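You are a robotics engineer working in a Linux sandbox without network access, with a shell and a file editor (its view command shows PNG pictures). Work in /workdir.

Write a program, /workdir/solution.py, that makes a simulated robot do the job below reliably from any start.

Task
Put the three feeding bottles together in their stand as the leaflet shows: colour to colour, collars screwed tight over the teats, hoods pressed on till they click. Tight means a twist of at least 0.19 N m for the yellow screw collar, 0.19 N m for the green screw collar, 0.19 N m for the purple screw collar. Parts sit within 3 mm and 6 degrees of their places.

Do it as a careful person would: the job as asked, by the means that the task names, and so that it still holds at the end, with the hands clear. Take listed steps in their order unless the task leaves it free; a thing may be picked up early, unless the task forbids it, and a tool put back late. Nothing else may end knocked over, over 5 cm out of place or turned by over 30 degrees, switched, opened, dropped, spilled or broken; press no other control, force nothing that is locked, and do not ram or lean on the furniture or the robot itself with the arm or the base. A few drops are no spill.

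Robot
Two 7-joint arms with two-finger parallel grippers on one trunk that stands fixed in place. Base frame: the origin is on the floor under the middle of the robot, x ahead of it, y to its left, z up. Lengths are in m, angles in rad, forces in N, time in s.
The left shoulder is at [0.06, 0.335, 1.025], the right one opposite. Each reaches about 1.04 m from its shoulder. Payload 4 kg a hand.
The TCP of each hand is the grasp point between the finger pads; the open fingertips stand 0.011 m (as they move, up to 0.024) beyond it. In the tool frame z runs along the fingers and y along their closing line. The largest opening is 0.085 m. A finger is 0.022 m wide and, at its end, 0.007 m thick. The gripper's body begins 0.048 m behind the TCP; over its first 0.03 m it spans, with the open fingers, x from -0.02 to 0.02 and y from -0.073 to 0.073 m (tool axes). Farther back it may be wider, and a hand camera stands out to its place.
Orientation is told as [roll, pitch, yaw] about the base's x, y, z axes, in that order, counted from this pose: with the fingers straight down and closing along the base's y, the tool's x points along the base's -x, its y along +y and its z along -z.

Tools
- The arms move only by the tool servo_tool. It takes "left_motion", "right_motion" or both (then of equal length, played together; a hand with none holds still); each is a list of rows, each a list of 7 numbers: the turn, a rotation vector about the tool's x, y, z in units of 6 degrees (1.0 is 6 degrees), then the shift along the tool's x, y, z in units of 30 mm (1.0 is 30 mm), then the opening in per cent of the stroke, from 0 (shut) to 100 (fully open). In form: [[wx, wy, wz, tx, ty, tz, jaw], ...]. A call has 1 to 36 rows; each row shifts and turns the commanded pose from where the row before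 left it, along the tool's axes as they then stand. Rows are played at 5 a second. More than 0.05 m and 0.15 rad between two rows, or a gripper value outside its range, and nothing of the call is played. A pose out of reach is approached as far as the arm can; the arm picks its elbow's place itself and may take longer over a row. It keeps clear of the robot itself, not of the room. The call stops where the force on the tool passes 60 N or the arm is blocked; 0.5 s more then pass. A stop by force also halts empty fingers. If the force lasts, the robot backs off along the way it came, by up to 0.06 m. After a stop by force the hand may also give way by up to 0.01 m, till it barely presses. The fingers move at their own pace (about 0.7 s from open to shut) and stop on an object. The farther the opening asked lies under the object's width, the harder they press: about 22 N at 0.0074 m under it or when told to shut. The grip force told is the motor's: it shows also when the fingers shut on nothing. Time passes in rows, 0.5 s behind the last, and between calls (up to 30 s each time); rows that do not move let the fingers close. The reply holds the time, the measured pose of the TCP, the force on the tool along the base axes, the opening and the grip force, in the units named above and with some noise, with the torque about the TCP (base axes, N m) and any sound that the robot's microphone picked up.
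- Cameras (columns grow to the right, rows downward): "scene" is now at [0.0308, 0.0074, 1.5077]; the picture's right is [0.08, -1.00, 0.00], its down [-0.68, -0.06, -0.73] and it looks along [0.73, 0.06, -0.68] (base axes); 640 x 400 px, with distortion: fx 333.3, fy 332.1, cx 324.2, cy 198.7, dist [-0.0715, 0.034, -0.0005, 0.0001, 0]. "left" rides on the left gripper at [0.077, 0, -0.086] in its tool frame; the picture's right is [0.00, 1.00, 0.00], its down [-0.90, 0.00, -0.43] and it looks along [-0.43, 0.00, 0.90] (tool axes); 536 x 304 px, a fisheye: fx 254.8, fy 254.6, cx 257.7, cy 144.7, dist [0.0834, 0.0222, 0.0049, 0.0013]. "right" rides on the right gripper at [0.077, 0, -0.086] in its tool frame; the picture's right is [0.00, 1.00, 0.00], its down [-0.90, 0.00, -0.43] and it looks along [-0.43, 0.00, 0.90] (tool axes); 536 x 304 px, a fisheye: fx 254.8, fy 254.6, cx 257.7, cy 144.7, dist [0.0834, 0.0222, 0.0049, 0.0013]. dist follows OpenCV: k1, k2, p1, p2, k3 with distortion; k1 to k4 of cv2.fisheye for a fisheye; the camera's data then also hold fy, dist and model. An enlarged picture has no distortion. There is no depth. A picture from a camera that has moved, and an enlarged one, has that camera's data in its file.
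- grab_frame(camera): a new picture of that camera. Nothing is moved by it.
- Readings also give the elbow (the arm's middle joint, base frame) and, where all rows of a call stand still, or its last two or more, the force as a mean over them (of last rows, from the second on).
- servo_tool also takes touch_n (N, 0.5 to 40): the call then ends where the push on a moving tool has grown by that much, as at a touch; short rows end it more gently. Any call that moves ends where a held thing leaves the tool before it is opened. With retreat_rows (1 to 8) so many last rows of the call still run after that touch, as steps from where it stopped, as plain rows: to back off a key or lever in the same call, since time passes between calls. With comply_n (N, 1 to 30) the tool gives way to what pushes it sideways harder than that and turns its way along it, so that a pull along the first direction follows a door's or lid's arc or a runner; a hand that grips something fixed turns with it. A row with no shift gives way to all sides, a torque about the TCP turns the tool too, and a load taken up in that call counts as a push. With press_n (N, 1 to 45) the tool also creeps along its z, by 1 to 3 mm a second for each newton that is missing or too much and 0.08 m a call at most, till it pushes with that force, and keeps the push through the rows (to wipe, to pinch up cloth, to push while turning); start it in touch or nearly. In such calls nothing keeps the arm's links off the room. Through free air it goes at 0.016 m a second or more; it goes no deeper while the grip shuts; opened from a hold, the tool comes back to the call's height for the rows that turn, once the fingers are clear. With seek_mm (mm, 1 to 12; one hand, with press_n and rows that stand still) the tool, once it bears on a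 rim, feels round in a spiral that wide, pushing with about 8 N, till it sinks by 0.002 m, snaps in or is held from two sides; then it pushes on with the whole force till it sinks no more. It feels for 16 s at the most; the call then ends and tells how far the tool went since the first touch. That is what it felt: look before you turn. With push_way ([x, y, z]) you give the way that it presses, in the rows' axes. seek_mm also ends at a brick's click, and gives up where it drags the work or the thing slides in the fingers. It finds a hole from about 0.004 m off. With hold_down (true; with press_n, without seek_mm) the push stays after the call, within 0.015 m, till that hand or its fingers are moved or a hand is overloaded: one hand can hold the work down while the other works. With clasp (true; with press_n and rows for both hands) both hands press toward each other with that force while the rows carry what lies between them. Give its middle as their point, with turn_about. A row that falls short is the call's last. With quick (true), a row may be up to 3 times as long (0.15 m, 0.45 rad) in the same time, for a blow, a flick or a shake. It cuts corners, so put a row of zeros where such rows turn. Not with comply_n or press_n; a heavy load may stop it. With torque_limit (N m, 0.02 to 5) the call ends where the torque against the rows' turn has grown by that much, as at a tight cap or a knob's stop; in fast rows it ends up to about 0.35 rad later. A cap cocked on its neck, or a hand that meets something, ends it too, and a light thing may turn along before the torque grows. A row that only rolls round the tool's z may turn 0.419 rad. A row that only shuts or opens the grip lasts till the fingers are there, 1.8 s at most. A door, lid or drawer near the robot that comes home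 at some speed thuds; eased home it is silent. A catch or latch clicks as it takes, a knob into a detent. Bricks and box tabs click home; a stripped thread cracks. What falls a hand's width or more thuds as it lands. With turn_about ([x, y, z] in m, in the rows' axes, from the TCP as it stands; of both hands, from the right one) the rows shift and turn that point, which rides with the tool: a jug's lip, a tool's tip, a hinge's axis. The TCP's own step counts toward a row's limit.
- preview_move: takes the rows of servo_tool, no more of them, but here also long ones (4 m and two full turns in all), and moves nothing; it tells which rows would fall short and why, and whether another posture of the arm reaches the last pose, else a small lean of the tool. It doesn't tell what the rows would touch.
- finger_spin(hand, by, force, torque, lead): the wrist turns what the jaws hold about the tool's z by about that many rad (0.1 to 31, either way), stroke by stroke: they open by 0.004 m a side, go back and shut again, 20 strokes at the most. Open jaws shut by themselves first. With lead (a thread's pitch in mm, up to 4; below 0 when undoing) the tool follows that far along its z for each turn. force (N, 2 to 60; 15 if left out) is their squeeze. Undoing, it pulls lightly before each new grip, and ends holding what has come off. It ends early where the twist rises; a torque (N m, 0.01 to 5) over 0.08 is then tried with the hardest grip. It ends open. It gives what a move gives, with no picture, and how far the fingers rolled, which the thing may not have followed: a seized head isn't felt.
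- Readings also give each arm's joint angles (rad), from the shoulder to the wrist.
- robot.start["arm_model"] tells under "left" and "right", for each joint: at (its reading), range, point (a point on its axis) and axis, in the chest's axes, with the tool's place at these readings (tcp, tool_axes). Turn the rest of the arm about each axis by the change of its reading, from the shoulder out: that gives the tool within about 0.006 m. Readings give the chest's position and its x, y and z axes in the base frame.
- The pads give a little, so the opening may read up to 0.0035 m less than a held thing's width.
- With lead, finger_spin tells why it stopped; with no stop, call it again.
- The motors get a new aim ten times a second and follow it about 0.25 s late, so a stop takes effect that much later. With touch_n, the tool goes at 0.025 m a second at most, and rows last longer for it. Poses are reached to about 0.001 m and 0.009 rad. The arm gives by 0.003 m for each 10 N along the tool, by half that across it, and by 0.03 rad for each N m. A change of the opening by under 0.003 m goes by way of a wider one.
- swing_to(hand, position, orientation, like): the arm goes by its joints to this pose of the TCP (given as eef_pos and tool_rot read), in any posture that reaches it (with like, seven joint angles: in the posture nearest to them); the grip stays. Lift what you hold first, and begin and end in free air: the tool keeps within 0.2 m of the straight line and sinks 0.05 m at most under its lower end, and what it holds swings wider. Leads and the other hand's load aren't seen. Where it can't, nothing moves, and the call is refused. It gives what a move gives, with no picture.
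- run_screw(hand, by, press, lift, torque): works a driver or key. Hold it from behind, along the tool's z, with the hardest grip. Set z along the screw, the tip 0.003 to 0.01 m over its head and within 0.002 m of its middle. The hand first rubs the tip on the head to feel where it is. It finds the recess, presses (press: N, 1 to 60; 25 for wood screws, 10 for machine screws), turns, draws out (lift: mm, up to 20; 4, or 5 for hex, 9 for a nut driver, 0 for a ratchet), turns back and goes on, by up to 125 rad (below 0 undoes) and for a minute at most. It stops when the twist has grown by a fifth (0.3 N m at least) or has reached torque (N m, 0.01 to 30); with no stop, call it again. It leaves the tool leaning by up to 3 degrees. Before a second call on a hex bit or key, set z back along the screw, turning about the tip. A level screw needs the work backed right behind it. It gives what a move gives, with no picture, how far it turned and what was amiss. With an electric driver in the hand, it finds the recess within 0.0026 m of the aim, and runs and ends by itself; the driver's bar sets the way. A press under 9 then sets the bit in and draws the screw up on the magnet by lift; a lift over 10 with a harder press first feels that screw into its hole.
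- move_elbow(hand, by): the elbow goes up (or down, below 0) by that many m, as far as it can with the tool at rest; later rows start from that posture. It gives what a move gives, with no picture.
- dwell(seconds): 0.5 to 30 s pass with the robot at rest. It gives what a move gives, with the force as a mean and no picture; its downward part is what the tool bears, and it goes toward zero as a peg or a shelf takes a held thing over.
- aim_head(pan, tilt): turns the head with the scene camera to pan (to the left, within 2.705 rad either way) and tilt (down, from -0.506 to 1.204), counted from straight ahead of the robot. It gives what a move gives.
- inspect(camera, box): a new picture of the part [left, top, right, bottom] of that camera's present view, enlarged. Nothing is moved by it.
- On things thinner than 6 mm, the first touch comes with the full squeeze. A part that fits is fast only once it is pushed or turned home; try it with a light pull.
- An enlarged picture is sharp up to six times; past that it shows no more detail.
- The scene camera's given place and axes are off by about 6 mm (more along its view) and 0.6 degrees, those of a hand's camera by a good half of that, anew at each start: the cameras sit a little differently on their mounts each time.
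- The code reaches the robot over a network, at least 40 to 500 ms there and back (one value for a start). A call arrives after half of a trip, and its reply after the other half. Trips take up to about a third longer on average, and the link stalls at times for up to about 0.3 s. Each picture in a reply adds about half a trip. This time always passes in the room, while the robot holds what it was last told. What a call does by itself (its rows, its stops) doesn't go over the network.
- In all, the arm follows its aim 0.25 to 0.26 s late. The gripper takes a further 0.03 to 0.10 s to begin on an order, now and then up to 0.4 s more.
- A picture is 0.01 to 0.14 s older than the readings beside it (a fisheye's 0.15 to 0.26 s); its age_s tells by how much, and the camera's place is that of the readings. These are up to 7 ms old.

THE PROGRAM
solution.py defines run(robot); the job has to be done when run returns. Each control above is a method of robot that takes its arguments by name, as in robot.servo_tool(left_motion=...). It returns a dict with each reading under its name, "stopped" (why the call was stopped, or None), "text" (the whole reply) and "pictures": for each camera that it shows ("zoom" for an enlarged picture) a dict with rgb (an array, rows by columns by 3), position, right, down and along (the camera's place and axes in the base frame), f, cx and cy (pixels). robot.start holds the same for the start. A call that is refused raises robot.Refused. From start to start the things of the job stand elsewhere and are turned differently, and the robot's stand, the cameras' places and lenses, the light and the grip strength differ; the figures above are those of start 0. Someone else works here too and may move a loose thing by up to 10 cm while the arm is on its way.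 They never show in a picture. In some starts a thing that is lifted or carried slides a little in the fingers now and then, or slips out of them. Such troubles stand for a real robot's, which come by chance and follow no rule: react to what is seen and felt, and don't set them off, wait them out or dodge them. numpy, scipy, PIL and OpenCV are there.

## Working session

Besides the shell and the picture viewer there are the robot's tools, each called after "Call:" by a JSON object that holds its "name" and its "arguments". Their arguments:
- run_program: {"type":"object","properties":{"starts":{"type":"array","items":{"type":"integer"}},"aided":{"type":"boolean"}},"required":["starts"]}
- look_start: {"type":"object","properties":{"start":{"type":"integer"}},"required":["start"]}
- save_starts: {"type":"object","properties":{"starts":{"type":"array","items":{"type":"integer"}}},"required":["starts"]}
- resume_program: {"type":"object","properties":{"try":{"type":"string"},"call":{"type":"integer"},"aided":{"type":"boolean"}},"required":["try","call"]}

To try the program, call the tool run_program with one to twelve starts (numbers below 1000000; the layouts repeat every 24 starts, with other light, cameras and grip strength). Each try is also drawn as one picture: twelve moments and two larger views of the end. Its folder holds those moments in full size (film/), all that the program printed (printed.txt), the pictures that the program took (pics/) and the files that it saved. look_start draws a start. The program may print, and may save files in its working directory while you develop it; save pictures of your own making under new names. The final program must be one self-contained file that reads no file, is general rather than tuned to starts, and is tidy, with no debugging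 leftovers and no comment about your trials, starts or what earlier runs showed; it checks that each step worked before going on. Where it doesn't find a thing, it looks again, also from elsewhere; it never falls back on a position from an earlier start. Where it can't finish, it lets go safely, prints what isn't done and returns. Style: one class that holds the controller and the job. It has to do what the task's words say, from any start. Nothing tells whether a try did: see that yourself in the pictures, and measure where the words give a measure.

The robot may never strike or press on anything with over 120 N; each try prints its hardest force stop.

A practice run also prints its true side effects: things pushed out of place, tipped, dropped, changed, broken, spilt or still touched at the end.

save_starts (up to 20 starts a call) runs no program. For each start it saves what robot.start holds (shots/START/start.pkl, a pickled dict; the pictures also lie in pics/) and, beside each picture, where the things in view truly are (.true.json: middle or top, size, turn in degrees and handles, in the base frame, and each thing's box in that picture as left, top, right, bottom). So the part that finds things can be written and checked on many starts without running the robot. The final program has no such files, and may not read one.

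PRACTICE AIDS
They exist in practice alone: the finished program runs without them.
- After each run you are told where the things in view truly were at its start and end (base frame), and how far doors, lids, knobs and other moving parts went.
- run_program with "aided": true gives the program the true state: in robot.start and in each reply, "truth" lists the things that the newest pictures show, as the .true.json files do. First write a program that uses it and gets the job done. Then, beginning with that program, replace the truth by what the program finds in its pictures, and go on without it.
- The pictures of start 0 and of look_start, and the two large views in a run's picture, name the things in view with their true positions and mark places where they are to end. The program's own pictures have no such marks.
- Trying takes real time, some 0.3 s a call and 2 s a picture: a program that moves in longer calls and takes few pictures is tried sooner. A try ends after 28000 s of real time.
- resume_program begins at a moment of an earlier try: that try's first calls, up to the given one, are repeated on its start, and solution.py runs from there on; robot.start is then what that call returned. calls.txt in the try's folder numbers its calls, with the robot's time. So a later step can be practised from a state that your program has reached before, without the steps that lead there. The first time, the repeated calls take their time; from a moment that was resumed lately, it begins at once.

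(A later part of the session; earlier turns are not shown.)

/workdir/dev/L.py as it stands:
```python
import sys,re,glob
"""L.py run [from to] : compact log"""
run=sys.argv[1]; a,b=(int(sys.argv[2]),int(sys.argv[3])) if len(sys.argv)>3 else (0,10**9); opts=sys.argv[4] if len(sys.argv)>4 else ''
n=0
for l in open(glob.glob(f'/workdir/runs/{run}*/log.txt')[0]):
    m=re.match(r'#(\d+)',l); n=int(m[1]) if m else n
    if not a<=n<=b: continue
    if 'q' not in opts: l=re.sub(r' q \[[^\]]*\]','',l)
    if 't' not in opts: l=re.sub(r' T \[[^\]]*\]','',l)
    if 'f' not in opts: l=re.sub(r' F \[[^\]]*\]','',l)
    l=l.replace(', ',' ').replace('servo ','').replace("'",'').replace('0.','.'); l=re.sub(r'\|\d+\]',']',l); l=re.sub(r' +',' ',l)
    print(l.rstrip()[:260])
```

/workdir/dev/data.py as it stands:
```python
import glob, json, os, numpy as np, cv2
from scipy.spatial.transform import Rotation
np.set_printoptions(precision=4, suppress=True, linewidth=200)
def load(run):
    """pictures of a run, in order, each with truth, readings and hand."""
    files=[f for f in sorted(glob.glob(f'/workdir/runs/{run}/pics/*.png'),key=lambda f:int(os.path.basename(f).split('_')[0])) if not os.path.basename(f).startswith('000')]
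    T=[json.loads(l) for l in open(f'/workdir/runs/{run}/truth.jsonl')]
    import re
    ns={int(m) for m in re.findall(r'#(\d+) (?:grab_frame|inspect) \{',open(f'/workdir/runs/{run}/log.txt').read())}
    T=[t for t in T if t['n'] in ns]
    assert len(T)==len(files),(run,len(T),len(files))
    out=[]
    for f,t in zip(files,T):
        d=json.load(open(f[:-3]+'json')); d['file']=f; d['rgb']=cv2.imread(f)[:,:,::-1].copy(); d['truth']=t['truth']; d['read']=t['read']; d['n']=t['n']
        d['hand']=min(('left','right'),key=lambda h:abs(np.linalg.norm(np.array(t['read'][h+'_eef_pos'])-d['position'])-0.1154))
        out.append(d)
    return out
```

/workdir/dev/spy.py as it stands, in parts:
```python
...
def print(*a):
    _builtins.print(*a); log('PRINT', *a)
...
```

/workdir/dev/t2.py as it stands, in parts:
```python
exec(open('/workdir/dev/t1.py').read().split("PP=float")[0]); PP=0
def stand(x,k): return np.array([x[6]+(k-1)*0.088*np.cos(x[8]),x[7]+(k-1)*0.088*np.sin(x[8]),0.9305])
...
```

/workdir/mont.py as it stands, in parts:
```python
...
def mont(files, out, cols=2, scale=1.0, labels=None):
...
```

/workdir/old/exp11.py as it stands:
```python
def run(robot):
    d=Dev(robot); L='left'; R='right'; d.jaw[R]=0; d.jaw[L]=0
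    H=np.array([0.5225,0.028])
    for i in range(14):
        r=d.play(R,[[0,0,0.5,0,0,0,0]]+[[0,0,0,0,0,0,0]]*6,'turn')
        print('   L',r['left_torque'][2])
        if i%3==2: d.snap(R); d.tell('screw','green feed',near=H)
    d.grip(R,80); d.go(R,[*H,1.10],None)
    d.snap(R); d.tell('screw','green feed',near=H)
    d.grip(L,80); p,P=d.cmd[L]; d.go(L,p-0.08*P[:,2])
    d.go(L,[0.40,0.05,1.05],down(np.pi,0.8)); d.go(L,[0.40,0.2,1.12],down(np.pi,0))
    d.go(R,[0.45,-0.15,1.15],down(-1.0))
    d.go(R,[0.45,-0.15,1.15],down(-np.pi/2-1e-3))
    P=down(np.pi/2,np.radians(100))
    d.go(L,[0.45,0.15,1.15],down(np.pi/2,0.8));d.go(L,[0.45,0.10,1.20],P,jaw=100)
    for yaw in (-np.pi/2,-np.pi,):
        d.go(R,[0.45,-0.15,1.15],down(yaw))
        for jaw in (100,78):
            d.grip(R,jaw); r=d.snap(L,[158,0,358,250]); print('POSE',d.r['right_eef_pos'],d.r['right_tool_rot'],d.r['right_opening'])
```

View /workdir/view/b.png

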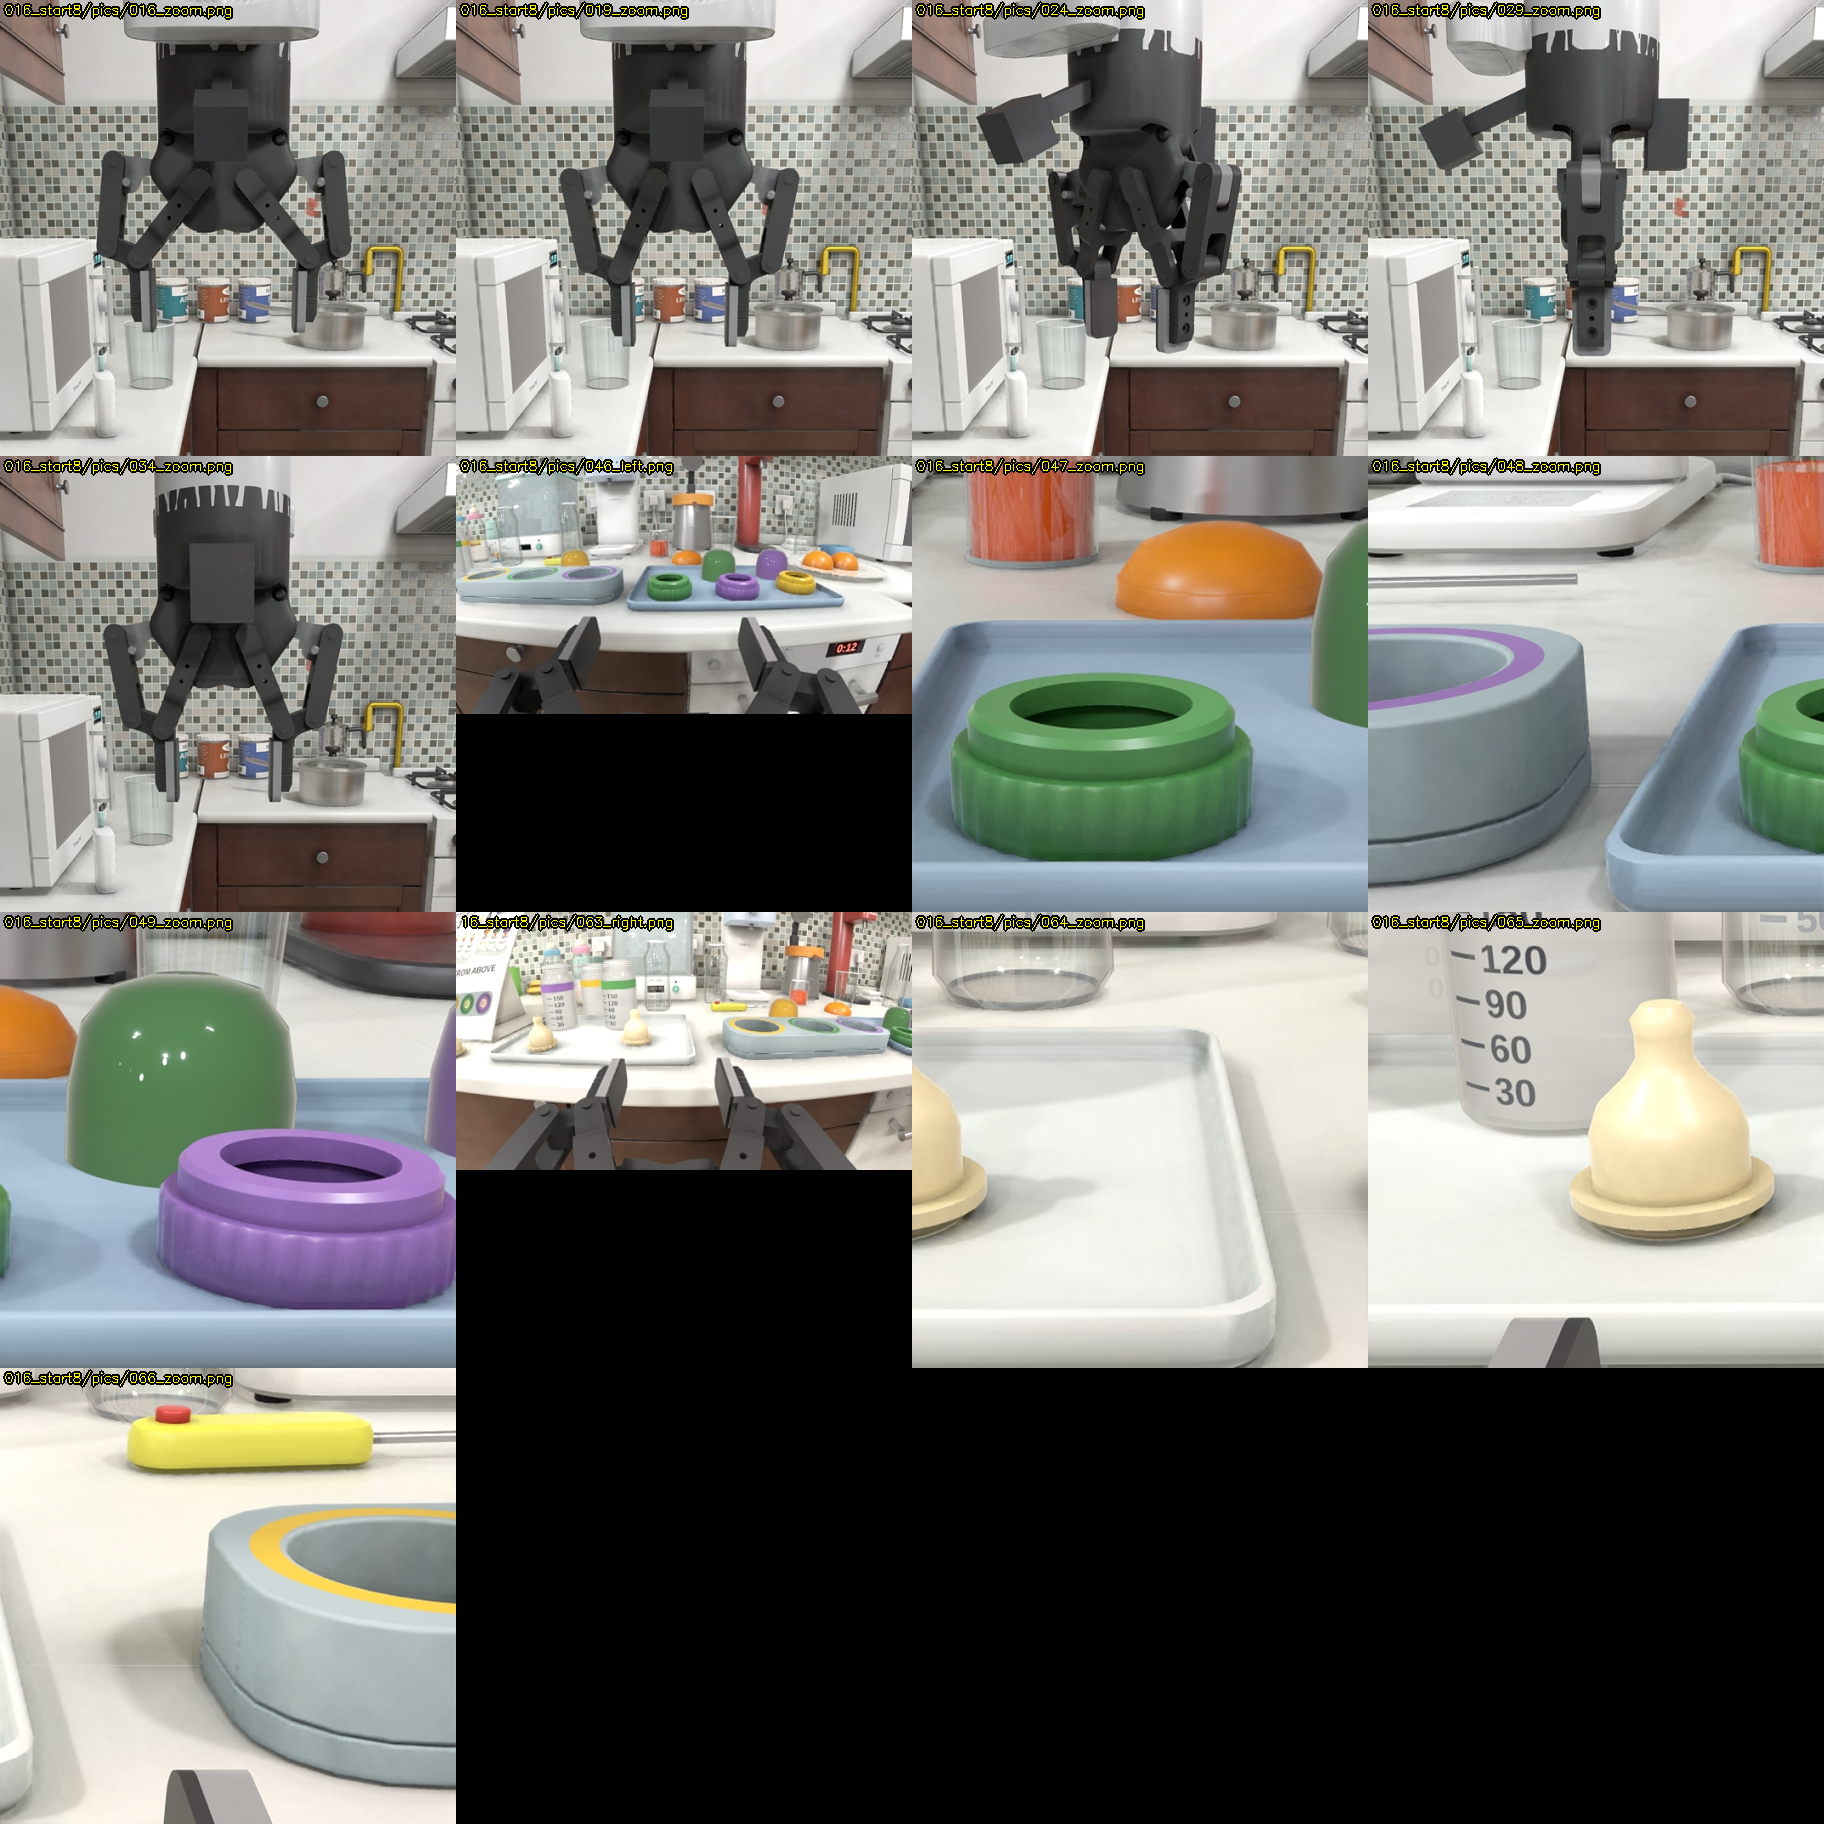

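```bash
cd /workdir; sed -i "s/.replace('0.','.'); l=re.sub(/; l=re.sub(r'(?<![0-9])0\\\\.','.',l); l=re.sub(/" dev/L.py; cat > dev/t3.py <<'E'
import sys; sys.path.insert(0,'/workdir/dev'); sys.path.insert(0,'/workdir')
from data import *; from mont import mont
D=load('016_start8')
def rect(d,o,u,v,ur,vr,k,step=10):
    R=np.array([d['right'],d['down'],d['along']]).T
    a,b=np.meshgrid(np.arange(ur[0],ur[1],1/k),np.arange(vr[1],vr[0],-1/k))
    q=(o+a[...,None]*u/1e3+b[...,None]*v/1e3-d['position'])@R
    p=(q[...,:2]/q[...,2:]*d['f']+[d['cx'],d['cy']]).astype('f4')
    im=cv2.remap((255*(d['rgb'][:,:,::-1]/255)**.7).astype('u1'),p[...,0],p[...,1],cv2.INTER_CUBIC)
    for t in range(int(np.ceil(ur[0]/step))*step,ur[1],step):
        x=int((t-ur[0])*k); im[::3,x]=(0,0,255); cv2.putText(im,str(t),(x,im.shape[0]-4),0,.33,(255,0,0))
    for t in range(int(np.ceil(vr[0]/step))*step,vr[1],step):
        y=int((vr[1]-t)*k)-1; im[y,::3]=(0,0,255); cv2.putText(im,str(t),(0,y),0,.33,(255,0,0))
    return im
ims=[]
for i,ax,off in ((0,1,0.012),(1,1,0.012),(3,0,0),(4,1,-0.05)):
    d=D[i]; R=Rotation.from_euler('xyz',d['read']['right_tool_rot']).as_matrix()@np.diag([-1.,1,-1])
    ims.append(rect(d,np.array(d['read']['right_eef_pos'])+off*R[:,0],R[:,ax],-R[:,2],(-80,110),(-30,170),3.2))
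mont(ims,'view/b.png',2)
E
python3 dev/t3.py
```

```text
(no output)
```

View /workdir/view/b.png

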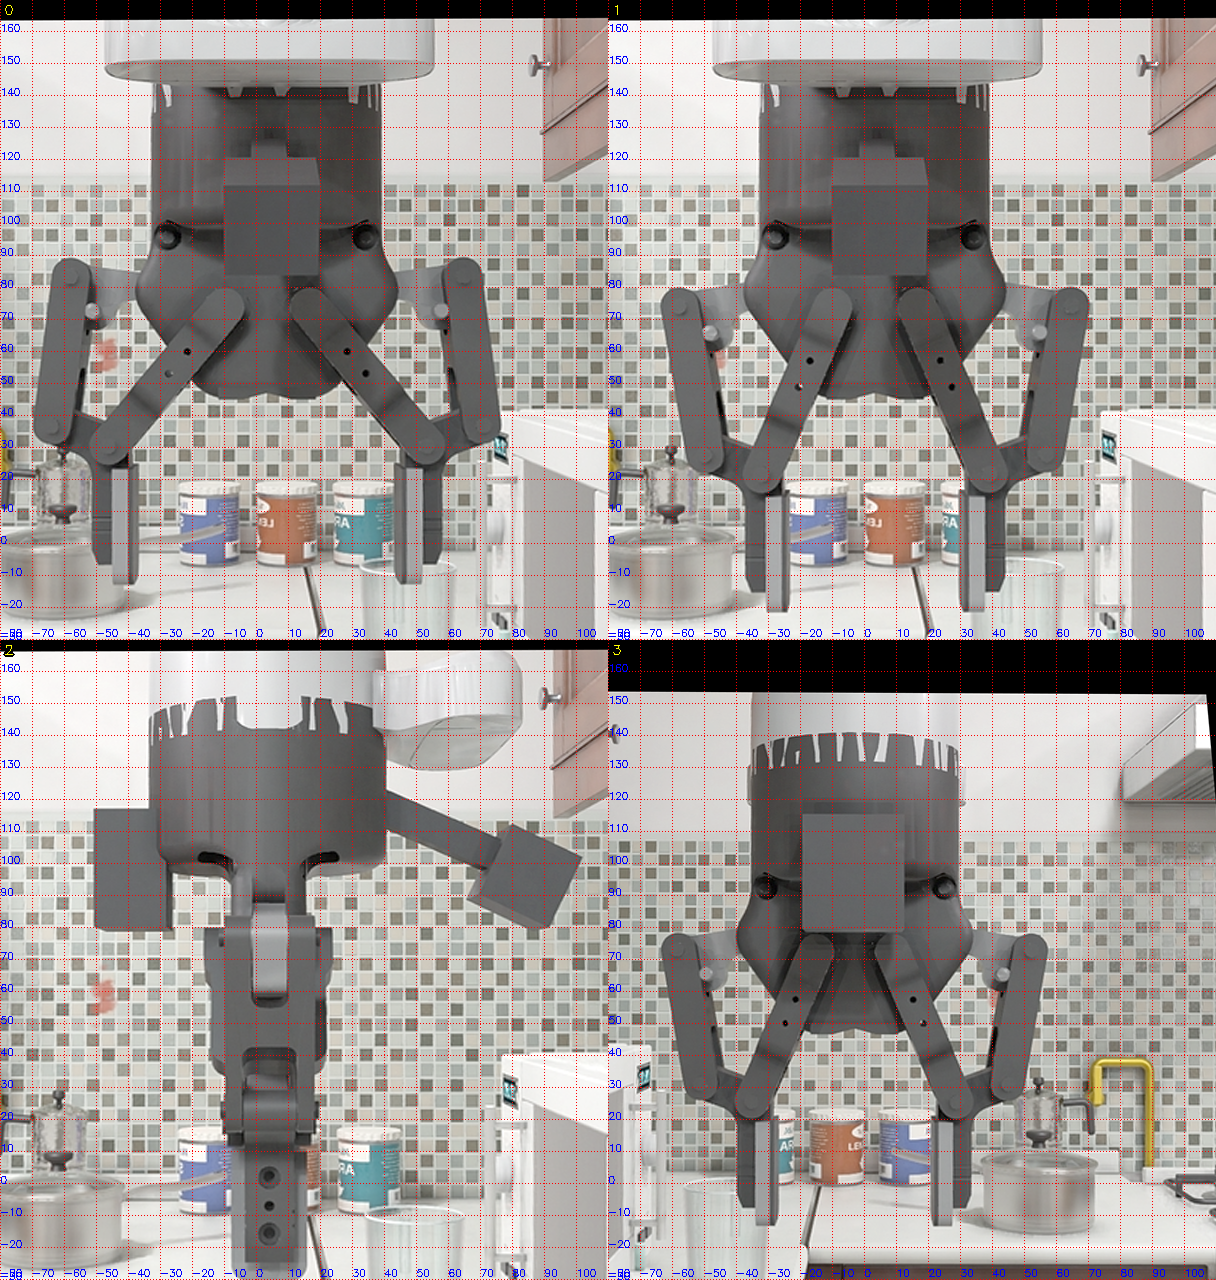

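```bash
cd /workdir; cat > dev/t4.py <<'E'
exec(open('/workdir/dev/t3.py').read().split("ims=[]")[0])
ims=[]
for i,c in ((6,(0.514,-0.166,0.904)),(8,(0.591,-0.242,0.904)),(11,(0.529,0.273,0.904))):
    d=D[i]; c=np.array(c); v=c-d['position']; u=np.array([v[1],-v[0],0]); u/=np.linalg.norm(u)
    ims.append(rect(d,c,u,np.array([0,0,1.]),(-35,35),(-12,55),9,5))
E=load('015_start6')
for i,c in ((7,(0.659,0.15,0.9)),):
    d=E[i]; c=np.array(c); v=c-d['position']; u=np.array([v[1],-v[0],0]); u/=np.linalg.norm(u)
    ims.append(rect(d,c,u,np.array([0,0,1.]),(-35,35),(-25,135),4,10)); print(d['position']-c)
d=D[9]
mont(ims,'view/b.png',2)
E
python3 dev/t4.py
```

```text
[-0.2883  0.1002  0.294 ]
```

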